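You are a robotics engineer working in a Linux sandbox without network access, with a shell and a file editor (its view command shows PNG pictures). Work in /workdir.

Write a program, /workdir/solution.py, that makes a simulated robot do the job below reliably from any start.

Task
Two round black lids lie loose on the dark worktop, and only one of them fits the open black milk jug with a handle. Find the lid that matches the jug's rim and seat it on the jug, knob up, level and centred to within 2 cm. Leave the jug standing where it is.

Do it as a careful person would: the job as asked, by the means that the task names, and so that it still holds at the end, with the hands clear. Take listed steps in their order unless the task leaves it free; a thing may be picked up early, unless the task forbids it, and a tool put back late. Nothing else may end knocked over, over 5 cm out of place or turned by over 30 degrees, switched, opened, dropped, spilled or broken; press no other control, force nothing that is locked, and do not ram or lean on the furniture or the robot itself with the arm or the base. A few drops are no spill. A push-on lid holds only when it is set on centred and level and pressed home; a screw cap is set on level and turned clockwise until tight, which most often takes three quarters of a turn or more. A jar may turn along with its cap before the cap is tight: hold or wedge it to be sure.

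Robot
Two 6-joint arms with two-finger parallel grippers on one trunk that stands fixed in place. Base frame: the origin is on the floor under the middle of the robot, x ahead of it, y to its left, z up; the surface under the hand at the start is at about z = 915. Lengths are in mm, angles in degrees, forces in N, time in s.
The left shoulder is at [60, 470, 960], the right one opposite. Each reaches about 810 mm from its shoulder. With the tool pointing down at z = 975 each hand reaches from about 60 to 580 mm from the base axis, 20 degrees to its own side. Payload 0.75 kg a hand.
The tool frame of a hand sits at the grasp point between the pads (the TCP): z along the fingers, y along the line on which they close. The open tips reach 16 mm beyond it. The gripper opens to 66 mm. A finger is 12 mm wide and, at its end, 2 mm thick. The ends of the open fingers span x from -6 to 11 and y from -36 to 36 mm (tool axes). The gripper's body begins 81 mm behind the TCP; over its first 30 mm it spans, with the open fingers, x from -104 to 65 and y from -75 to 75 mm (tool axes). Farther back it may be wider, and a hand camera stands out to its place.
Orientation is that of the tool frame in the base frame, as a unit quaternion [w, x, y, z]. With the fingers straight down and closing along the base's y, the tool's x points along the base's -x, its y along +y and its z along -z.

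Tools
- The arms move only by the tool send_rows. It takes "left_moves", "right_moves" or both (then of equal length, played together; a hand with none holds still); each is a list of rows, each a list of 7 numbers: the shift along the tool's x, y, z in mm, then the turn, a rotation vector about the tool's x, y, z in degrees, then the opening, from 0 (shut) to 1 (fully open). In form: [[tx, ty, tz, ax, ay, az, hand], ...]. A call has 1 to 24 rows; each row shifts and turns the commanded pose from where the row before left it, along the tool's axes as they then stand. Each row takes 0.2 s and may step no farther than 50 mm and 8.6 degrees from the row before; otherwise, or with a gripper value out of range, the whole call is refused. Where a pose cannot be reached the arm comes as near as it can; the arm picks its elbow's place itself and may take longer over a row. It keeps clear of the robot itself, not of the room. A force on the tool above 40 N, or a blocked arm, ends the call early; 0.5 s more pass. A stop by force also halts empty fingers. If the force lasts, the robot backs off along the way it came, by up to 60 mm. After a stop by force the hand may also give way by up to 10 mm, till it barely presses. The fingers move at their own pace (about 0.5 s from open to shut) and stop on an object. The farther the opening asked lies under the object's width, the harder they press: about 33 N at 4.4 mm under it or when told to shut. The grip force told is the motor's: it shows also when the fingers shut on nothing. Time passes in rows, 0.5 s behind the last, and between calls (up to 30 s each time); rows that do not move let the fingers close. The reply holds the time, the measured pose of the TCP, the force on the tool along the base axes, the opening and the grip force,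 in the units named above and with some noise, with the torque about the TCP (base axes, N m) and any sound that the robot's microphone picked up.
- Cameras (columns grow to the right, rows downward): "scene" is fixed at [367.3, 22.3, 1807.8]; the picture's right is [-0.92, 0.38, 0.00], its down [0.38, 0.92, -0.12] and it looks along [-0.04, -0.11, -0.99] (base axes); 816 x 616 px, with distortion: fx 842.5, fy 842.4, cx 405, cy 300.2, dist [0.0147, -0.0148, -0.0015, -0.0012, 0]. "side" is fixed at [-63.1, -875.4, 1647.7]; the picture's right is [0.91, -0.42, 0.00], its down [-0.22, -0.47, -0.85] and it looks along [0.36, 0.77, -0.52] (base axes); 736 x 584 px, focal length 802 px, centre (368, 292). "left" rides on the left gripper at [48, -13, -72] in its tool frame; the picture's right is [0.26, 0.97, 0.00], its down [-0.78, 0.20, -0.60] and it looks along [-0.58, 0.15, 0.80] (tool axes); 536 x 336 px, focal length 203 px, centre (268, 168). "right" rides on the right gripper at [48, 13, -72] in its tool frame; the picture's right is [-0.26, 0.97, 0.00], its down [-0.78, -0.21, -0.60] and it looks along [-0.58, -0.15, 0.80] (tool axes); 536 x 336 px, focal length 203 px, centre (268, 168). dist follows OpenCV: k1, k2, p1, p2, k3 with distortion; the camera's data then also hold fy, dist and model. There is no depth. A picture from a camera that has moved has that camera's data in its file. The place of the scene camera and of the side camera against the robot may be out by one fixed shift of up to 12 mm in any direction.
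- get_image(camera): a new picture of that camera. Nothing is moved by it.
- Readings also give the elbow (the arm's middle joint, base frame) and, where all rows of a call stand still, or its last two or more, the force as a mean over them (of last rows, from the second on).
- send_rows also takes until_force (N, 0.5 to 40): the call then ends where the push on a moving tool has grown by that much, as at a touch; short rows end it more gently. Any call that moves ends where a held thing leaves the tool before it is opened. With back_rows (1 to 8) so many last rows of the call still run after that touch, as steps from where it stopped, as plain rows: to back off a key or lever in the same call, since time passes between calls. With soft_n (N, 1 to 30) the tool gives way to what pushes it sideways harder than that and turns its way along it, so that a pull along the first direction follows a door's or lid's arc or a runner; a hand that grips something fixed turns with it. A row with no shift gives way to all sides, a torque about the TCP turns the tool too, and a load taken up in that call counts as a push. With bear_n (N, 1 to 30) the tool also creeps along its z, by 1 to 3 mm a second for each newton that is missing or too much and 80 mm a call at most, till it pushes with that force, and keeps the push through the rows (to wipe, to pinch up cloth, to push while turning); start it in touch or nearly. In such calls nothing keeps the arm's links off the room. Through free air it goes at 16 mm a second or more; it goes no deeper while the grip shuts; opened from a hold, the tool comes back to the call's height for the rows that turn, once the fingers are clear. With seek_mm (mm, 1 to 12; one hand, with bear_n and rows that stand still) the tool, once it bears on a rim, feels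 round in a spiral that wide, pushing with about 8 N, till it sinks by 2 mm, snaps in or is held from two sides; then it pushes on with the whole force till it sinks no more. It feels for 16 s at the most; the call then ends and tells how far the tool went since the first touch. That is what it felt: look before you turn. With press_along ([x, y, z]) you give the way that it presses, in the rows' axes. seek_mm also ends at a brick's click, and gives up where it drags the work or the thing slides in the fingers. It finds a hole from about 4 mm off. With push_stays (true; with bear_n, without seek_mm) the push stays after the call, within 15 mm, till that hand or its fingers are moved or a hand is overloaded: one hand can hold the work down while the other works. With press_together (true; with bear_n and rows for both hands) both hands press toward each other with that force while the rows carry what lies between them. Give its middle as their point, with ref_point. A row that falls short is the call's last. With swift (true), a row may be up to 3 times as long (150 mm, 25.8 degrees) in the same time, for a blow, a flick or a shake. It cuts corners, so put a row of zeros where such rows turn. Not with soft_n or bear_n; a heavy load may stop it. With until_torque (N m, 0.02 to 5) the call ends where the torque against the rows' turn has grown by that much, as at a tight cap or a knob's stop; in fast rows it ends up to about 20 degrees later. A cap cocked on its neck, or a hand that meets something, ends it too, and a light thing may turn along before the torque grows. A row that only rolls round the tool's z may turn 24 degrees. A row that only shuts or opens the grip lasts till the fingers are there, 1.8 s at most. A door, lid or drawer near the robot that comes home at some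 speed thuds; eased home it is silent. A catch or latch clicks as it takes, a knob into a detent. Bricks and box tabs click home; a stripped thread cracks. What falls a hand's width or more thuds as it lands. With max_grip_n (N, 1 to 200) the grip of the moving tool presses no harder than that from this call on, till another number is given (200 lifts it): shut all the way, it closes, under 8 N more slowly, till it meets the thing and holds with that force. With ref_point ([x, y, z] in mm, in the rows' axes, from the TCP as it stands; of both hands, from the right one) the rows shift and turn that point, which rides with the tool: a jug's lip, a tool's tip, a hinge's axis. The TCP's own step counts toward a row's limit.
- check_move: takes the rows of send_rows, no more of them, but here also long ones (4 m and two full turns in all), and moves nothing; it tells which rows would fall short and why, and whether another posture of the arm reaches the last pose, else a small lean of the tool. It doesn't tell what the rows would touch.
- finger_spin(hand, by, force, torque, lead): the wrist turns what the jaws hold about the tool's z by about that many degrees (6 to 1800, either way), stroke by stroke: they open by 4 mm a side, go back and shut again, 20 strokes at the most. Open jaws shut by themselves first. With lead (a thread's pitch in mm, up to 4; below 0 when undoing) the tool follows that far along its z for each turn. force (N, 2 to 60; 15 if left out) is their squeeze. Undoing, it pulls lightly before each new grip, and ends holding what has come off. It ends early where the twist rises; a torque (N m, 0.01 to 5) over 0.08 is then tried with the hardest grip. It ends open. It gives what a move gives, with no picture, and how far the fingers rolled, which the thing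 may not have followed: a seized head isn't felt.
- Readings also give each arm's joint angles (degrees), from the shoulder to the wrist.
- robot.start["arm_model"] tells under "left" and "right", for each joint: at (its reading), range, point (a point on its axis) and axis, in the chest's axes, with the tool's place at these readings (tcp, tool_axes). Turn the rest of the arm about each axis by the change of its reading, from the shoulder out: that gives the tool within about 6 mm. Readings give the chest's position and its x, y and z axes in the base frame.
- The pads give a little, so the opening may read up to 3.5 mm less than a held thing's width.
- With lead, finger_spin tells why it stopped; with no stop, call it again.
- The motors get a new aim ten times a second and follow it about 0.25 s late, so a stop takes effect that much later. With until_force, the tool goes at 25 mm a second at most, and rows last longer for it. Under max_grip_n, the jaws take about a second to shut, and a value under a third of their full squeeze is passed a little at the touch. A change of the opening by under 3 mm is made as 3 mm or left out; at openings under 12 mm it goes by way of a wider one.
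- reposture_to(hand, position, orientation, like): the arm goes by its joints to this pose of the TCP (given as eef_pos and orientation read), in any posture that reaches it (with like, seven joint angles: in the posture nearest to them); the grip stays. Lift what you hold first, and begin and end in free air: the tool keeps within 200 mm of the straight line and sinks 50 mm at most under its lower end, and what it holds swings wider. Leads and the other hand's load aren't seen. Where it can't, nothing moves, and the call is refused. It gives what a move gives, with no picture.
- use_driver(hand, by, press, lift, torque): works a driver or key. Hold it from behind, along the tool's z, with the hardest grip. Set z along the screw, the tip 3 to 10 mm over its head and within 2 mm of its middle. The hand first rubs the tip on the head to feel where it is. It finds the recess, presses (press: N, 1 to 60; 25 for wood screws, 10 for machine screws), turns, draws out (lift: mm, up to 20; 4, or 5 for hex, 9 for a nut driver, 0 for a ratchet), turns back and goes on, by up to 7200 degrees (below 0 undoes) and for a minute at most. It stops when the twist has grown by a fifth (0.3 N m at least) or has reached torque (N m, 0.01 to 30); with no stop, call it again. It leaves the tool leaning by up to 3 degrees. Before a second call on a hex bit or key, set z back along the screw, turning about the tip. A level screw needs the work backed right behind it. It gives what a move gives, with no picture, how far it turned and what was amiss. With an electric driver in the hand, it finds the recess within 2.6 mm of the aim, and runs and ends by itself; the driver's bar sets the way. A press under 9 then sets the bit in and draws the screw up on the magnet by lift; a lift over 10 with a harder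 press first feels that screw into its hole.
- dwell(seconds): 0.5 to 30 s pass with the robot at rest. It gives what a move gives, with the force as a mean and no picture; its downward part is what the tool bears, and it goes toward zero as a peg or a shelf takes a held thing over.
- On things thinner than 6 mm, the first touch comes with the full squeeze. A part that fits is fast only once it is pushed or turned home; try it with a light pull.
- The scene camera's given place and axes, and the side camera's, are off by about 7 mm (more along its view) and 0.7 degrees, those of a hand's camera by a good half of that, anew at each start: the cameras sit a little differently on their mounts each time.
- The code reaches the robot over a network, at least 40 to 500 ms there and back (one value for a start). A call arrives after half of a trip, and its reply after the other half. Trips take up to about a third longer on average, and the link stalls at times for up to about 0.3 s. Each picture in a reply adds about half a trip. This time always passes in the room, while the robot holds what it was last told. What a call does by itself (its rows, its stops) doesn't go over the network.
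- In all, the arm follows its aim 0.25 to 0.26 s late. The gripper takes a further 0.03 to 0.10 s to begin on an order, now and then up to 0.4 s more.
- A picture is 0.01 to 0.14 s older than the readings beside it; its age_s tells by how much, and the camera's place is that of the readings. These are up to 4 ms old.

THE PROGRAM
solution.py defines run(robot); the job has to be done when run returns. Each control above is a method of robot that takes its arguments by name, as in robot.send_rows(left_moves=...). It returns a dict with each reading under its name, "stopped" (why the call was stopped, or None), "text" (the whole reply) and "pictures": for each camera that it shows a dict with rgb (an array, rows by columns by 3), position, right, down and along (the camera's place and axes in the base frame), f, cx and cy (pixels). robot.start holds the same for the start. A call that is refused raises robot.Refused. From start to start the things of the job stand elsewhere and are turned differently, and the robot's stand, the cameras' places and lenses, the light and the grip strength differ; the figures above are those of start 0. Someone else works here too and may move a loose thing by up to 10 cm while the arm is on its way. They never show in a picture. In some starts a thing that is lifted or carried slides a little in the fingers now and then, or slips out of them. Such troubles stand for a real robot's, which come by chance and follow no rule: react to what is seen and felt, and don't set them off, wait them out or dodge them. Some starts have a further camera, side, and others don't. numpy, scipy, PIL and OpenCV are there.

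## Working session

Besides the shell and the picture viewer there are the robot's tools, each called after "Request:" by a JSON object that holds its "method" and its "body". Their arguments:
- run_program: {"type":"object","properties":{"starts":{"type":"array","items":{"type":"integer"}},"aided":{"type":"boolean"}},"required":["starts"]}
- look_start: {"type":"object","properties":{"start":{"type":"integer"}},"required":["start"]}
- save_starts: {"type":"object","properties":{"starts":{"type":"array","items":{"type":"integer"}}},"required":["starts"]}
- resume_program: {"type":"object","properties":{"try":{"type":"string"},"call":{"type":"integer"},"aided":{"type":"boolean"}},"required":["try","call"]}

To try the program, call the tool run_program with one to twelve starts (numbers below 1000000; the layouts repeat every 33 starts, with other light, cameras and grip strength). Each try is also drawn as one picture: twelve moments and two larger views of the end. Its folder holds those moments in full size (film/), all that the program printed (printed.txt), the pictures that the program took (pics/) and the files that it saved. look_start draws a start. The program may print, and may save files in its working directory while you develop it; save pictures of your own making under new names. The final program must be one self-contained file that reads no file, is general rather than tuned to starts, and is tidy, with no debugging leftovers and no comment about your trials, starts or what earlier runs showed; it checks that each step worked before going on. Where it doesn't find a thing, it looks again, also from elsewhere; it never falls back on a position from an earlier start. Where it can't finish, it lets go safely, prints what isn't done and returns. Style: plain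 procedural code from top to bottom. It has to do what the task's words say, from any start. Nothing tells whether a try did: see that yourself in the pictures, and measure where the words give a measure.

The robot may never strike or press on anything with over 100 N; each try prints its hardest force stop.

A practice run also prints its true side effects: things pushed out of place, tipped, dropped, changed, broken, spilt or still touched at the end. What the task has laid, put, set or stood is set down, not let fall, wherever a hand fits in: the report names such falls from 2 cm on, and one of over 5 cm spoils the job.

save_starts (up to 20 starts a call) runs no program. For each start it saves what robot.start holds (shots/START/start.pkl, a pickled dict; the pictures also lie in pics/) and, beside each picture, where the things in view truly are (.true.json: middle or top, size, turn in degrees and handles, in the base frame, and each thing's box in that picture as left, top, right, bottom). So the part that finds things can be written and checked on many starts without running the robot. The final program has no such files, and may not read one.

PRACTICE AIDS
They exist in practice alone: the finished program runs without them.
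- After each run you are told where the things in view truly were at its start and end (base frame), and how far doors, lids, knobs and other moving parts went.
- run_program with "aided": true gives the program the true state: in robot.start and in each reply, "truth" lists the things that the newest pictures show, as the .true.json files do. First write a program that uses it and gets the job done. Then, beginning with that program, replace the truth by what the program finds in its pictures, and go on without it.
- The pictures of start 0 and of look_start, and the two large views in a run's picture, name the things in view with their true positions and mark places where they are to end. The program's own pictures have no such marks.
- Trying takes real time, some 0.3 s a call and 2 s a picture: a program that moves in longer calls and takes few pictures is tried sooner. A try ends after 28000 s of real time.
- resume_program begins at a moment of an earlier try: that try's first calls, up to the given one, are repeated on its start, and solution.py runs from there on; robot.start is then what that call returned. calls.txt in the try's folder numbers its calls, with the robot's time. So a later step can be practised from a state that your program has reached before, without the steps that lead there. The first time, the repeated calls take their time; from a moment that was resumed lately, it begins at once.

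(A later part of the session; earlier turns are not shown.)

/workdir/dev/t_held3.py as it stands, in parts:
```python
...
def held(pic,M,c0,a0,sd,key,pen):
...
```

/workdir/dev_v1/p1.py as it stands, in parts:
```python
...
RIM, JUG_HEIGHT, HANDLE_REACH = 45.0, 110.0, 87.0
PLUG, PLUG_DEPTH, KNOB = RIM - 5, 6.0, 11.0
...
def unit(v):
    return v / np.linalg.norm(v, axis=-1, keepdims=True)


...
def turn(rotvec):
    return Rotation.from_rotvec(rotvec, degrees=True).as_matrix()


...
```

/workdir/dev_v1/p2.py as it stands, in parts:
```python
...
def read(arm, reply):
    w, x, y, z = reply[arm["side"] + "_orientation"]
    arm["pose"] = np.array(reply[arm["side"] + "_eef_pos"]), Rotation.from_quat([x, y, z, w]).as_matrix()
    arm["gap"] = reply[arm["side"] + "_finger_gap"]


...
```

View /tmp/a.png

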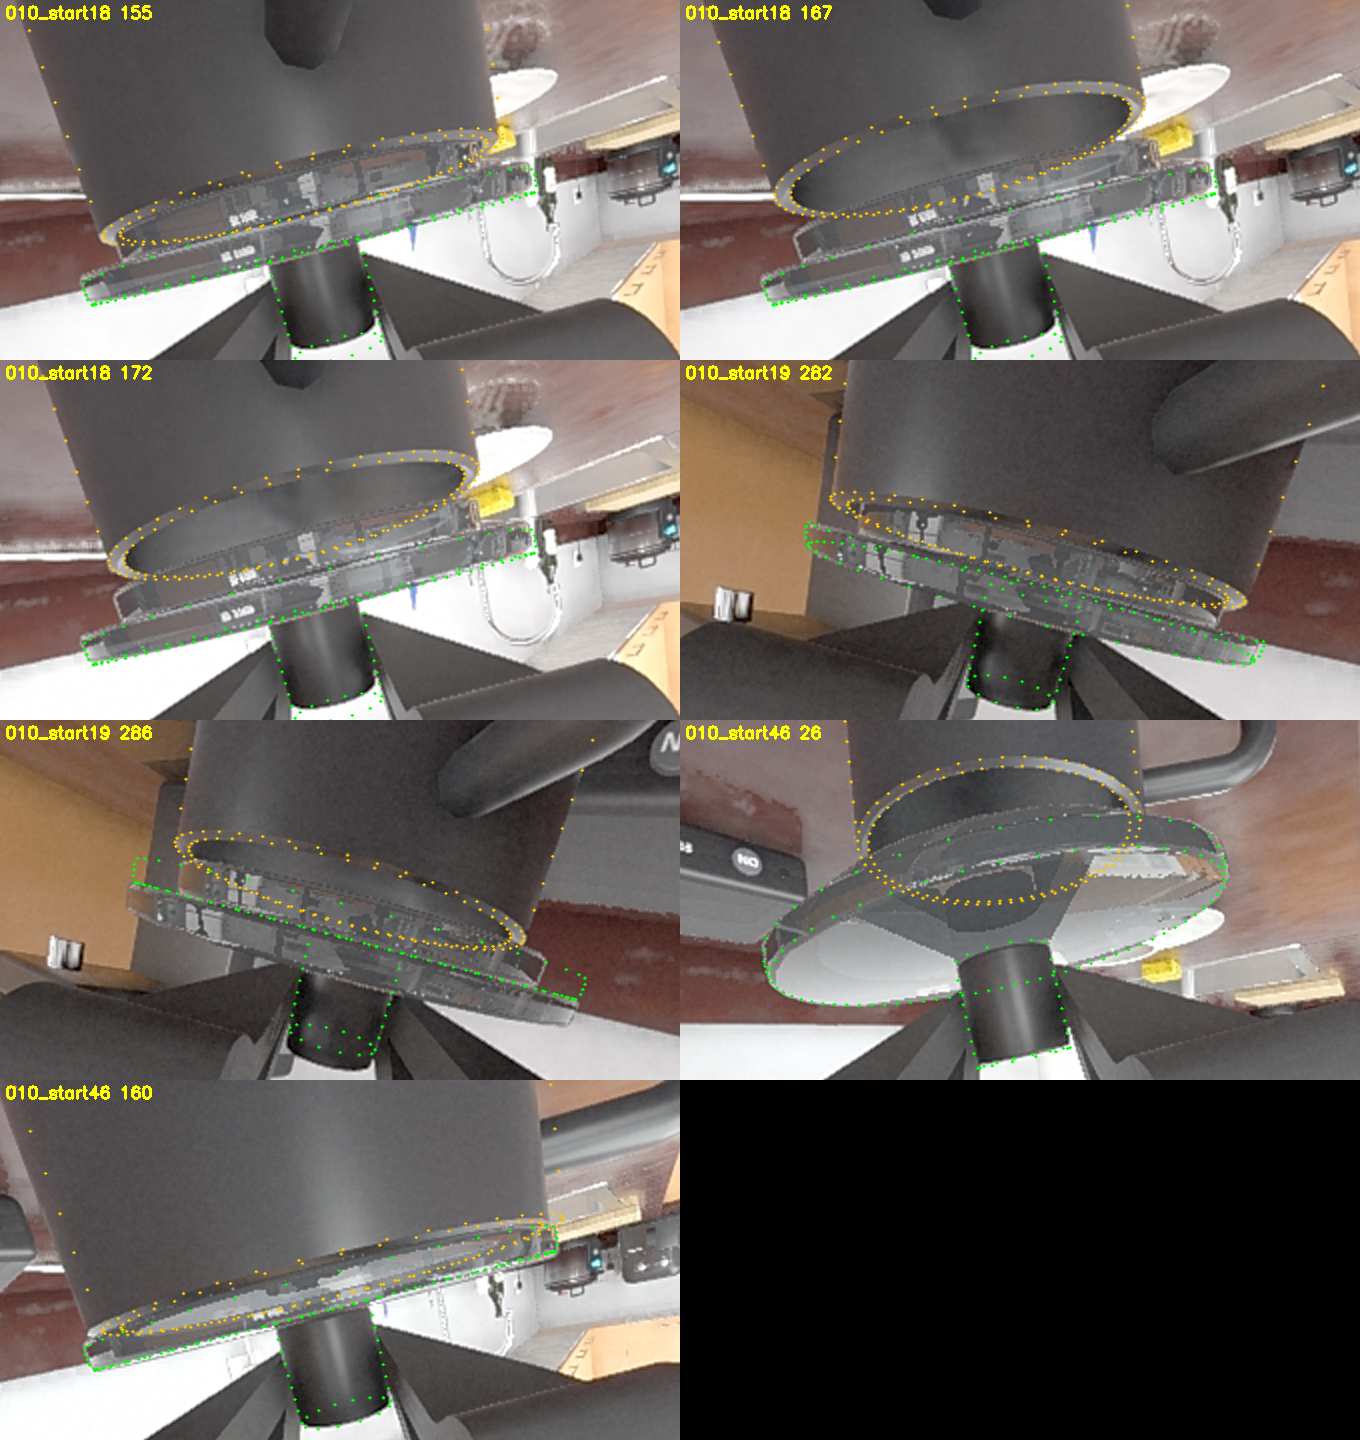

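```bash
cd /workdir; cat > dev/t_held5.py <<'E'
exec(open('/workdir/dev/t_held3.py').read().split("if __name__")[0])
WIDTHS=(3, 2.5, 2, 1.5, 1.2, 1, 1, 0.8, 0.8)
from collections import defaultdict
R3=[(RIM + 1.6, 10, True, 64), (RIM + 1.8, 6.2, False, 48),(KNOB, 34, True, 14), (KNOB, 10, False, 14)]; W3=[(KNOB, 12, 32, 7),(47,6.6,9.4,3)]
M3={"rings": R3,"walls": W3}
M4={"rings": R3+[(39.8,.2,False,48)],"walls": W3+[(40,.7,5,3)],'brim':(47,6)}
M5={"rings": [(RIM + 1.6, 10, True, 48), (RIM + 1.8, 6.2, False, 80),(KNOB, 34, False, 24), (KNOB, 10, False, 24)],"walls": [(KNOB, 12, 32, 7),(47,6.6,9.4,5)]}
M6={"rings": [(RIM + 1.6, 10, True, 56), (RIM + 1.8, 6.2, False, 64),(KNOB, 34, False, 30), (KNOB, 10, False, 30)],"walls": [(KNOB, 12, 32, 7),(47,6.6,9.4,7)]}
def job(cfg):
    global SIG
    M,SIG,key=cfg; G=defaultdict(list); S=[]; E=[]
    for d in D:
        if d['gt'] is None: continue
        a0=[x for x in D if x['run']==d['run'] and x['pick']==d['pick']][0]['old'][1]
        if d['run'].endswith('19') and d['pick']<125 and d['n']>120: a0=turn([0,6,0])@np.array([-.82,0,-.57])
        a0=unit(a0*(1,0,1))
        f,_=held(d['pic'],globals()[M],d['held0'][0],a0,1.5,key,0); ax=f['axis']; e=f['centre']-d['gt']; S.append(f['score']); E.append(e@ax)
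        if d['fresh']: G[d['run'],d['pick']].append([e@np.cross(Y,ax),e[1],e@ax])
    m=np.array([np.mean(v,0) for v in G.values()]); w=np.vstack([np.array(v)-np.mean(v,0) for v in G.values()])
    return f"{cfg} mean {m.mean(0).round(2)} between {m.std(0).round(2)} within {w.std(0).round(2)} height pct {np.percentile(E,[0,3,50,97,100])} score {min(S):.2f}"
np.set_printoptions(precision=2)
with Pool(2) as p:
    for r in p.imap(job,[(M,s,k) for M in('M3','M4','M5','M6') for s,k in((1e-6,'score'),(8,'length'))]): print(r)
E
OMP_NUM_THREADS=1 python3 dev/t_held5.py 2>&1 | sed 's/np.float64//g'
```

```text
('M3', 1e-06, 'score') mean [-0.38 -0.16  0.63] between [0.69 0.37 0.55] within [0.77 0.45 1.06] height pct [-4.65 -1.03  0.67  2.95  3.2 ] score 0.31
('M3', 8, 'length') mean [-0.44 -0.12  0.5 ] between [0.77 0.38 0.6 ] within [1.2  0.46 1.04] height pct [-3.33 -2.15  0.44  2.01  3.12] score 0.27
('M4', 1e-06, 'score') mean [-0.25 -0.16  0.81] between [0.93 0.48 0.48] within [0.84 0.76 1.05] height pct [-4.59 -1.02  0.83  3.09  4.35] score 0.29
('M4', 8, 'length') mean [-0.16 -0.09  0.73] between [0.89 0.41 0.57] within [0.99 0.49 0.92] height pct [-2.58 -0.96  0.78  2.8   3.3 ] score 0.27
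('M5', 1e-06, 'score') mean [-0.46 -0.18  0.49] between [0.79 0.48 0.6 ] within [0.92 0.45 1.11] height pct [-4.63 -1.18  0.48  2.82  3.23] score 0.28
('M5', 8, 'length') mean [-0.4  -0.1   0.47] between [0.76 0.41 0.6 ] within [1.07 0.42 0.92] height pct [-2.91 -1.21  0.31  2.03  3.03] score 0.27
('M6', 1e-06, 'score') mean [-0.44 -0.13  0.36] between [0.65 0.37 0.57] within [0.94 0.59 1.26] height pct [-4.91 -1.22  0.38  2.91  3.24] score 0.29
('M6', 8, 'length') mean [-0.42 -0.11  0.4 ] between [0.75 0.36 0.56] within [1.03 0.46 0.96] height pct [-2.29 -1.23  0.29  2.3   3.23] score 0.29
```

```bash
cd /workdir; awk '/#19[5-9] |#20[0-9] |#21[0-2] /' runs/010_start6/log.txt | cut -c1-150; echo; awk '/#3[7-9] |#4[0-9] |#5[0-2] /' runs/010_start3/log.txt | cut -c1-150 | head -0; grep -h "depth\|lined" runs/010_start{3,23,48,1}/log.txt | cut -c1-170; grep -B2 "^depth" runs/010_start48/log.txt | cut -c1-150; grep -B8 "^depth" runs/010_start18/log.txt | grep "#" | cut -c1-150
```

```text
      #195 t343.7 left 2 [483.4, -110.5, 949.3] gap 20.4 F [-1.4, 0.4, 3.1] q [53.8, 46.6, 0.0, 55.6, 0.9, 21.3, -0.5]
      #196 t345.7 left 7 [482.7, -110.7, 980.9] gap 20.4 F [10.6, -14.5, -3.1] q [53.8, 44.1, 0.0, 55.6, 1.4, 21.4, -1.0]
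      #198 t347.9 left 7 [479.3, -105.4, 1051.3] gap 20.4 F [20.1, -26.3, 4.0] q [53.8, 38.2, 0.0, 56.1, 1.1, 21.0, -0.6]
      #199 t351.6 left 15 [542.1, 130.1, 1162.0] gap 20.4 F [15.5, -14.1, 5.9] q [41.4, 16.5, 0.0, 64.0, -24.4, 50.7, 30.3]
      #200 t354.6 left 12 [534.7, 144.0, 1098.0] gap 20.4 F [2.8, -1.7, 7.6] q [41.0, 12.2, 0.0, 83.8, -34.4, 35.4, 43.5]
      #201 t355.6 left 2 [534.8, 142.3, 1087.5] gap 20.4 F [-12.6, 12.8, -6.6] q [41.1, 13.1, 0.0, 83.8, -33.9, 35.8, 42.6]
      #202 t356.6 left 2 [534.9, 140.4, 1090.3] gap 20.4 F [-13.3, 13.8, -7.9] q [41.3, 13.2, 0.0, 82.9, -33.5, 36.4, 42.1]
      #204 t359.0 left 7 [528.2, 144.8, 1123.2] gap 20.4 F [4.8, -3.2, -6.4] q [41.4, 10.0, 0.0, 82.8, -33.5, 36.5, 42.2]
      #205 t362.0 left 12 [449.6, -69.0, 1180.3] gap 20.4 F [-18.1, 27.0, -17.8] q [54.1, 36.3, 0.0, 29.3, 0.0, 58.0, 0.5]
      #206 t365.5 left 14 [481.8, -114.4, 965.5] gap 20.4 F [-14.8, 18.8, -0.6] q [54.1, 46.4, 0.0, 52.8, 0.7, 24.5, -0.6]
      #207 t366.7 left 3 [482.3, -114.9, 960.7] gap 20.4 F [-13.1, 18.2, -1.1] q [54.1, 46.9, 0.0, 52.6, 0.7, 24.5, -0.7]
      #208 t367.9 left 3 [482.5, -114.9, 956.5] gap 20.4 F [-6.3, 8.7, 3.0] q [54.1, 47.3, 0.0, 52.5, 0.7, 24.4, -0.7]
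      #209 t369.1 left 3 [483.3, -115.5, 956.2] gap 20.4 F [-13.9, 18.2, 1.8] q [54.0, 47.5, 0.0, 52.2, 1.1, 24.5, -1.1]
      #210 t370.9 left 2 [483.0, -115.3, 955.3] gap 66.0 F [-1.9, 1.6, 0.8] q [54.0, 47.5, 0.0, 52.2, 1.0, 24.6, -1.1]
      #211 t372.9 left 7 [482.7, -115.1, 983.0] gap 66.0 F [8.3, -13.9, -5.0] q [54.0, 45.3, 0.0, 52.4, 1.2, 24.3, -1.4]
      #212 t378.2 left 24 [261.4, 295.8, 1160.1] gap 66.0 F [8.1, -8.8, 9.4] q [42.4, -23.7, 0.0, 95.2, -2.1, 94.6, 30.9]

lined up 16 calls h 12.9 miss [-0.4 -0.6 -0. ] tilt 0.7 0.32 0.60
depth 63 -0.1 [ 0.7 -1.9 -0.2] tilt 0.3 lid [502.0, 125.0, 1041.0] tilt 0 jug [501.9 126. ] z 970.0 tilt 0
lined up 3 calls h 12.2 miss [-0.5  0.1  0. ] tilt 0.6 0.35 0.62
depth 68 2.5 [ 2.1 -0.4 -3.3] tilt 1.0 lid [504.0, 125.0, 1037.0] tilt 2 jug [501.9 126. ] z 970.0 tilt 0
depth 70 4.5 [ 2.8 -0.5 -5.4] tilt 1.0 lid [503.0, 125.0, 1036.0] tilt 0 jug [501.9 126. ] z 970.0 tilt 0
lined up 9 calls h 10.6 miss [ 0.5  0.6 -0.1] tilt 0.6 0.36 0.47
depth 38 1.5 [-0.1  2.8 -2.8] tilt 1.4 lid [637.0, -40.0, 1038.0] tilt 2 jug [635.4 -42. ] z 970.0 tilt 0
depth 40 3.2 [ 0.2  3.  -4.3] tilt 1.2 lid [636.0, -40.0, 1036.0] tilt 0 jug [635.4 -42. ] z 970.0 tilt 0
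lined up 8 calls h 12.2 miss [ 0.7 -0.2 -0. ] tilt 0.1 0.35 0.47
depth 37 3.2 [ 0.7 -1.8 -3.7] tilt 0.7 lid [606.0, 93.0, 1037.0] tilt 1 jug [604.8  94.9] z 970.0 tilt 1
depth 39 4.2 [ 0.1 -0.3 -4.4] tilt 0.2 lid [604.0, 95.0, 1036.0] tilt 0 jug [603.8  94.9] z 970.0 tilt 0
lined up 18 calls h 11.3 miss [0.1 0.4 0. ] tilt 0.9 0.32 0.46
depth 123 4.3 [ 1.8  1.6 -4.7] tilt 0.5 lid [437.0, 141.0, 1037.0] tilt 1 jug [435.5 140.2] z 970.0 tilt 0
depth 125 4.9 [ 2.1  1.7 -5.1] tilt 0.2 lid [437.0, 141.0, 1036.0] tilt 0 jug [435.5 140.2] z 970.0 tilt 0
   fit 37 LID [ 609.6   97.6 1018. ] d [-0.2 -0.1  0.4] ax [ 0.6 -2.7] 0.35 lid [606.0, 93.0, 1037.0] tilt 1 jug [604.8  94.9] z 970.0 tilt 1
   held [21.4  0.7 17.6] [-47.4  -0.1 -32.2]
depth 37 3.2 [ 0.7 -1.8 -3.7] tilt 0.7 lid [606.0, 93.0, 1037.0] tilt 1 jug [604.8  94.9] z 970.0 tilt 1
--
   fit 39 LID [ 608.9   99.2 1017.4] d [-1.   1.3 -0.9] ax [ 0.4 -2. ] 0.38 lid [604.0, 95.0, 1036.0] tilt 0 jug [603.8  94.9] z 970.0 tilt 0
   held [22.8  1.9 17.3] [-47.3   0.7 -32.3]
depth 39 4.2 [ 0.1 -0.3 -4.4] tilt 0.2 lid [604.0, 95.0, 1036.0] tilt 0 jug [603.8  94.9] z 970.0 tilt 0
      #54 t93.6 right 7 [521.8, 102.0, 1052.0] gap 20.5 F [-13.3, -17.1, 2.0] q [50.6, 44.4, 0.0, 45.7, 4.5, 23.8, -2.6]
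      #86 t136.9 right 6 [523.1, 105.4, 1055.5] gap 20.2 F [-13.1, -17.6, 0.0] q [50.7, 45.0, 0.0, 44.7, 4.6, 22.8, -2.8]
      #113 t169.0 right 7 [524.7, 103.2, 1061.6] gap 20.2 F [-5.6, -7.0, 1.9] q [50.6, 44.1, 0.0, 46.1, 3.3, 20.7, -2.4]
      #120 t178.6 right 7 [524.4, 105.6, 1055.1] gap 20.2 F [-16.1, -18.8, -0.1] q [50.7, 44.7, 0.0, 46.2, 4.0, 20.2, -3.0]
      #154 t221.0 right 7 [523.6, 103.1, 1054.4] gap 20.2 F [7.7, 8.9, 9.9] q [50.7, 44.9, 0.0, 44.5, 3.5, 24.1, -1.6]
      #209 t288.5 right 7 [526.6, 107.9, 1053.3] gap 20.2 F [-12.0, -15.6, -1.0] q [51.1, 45.2, 0.0, 46.3, 0.2, 18.3, 1.5]
      #211 t291.1 right 2 [526.4, 107.8, 1052.7] gap 66.0 F [-5.6, -6.4, -1.7] q [51.1, 45.3, 0.0, 46.2, 0.2, 18.6, 1.5]
```

```bash
cd /workdir; ls dev_v1 | wc -l; diff -q dev/p1.py dev_v1/p1.py; diff -q dev/p2.py dev_v1/p2.py; diff -q dev/p3.py dev_v1/p3.py; ls runs | tail -3
```

```text
35
011_start46
012_start46
013_start46
```

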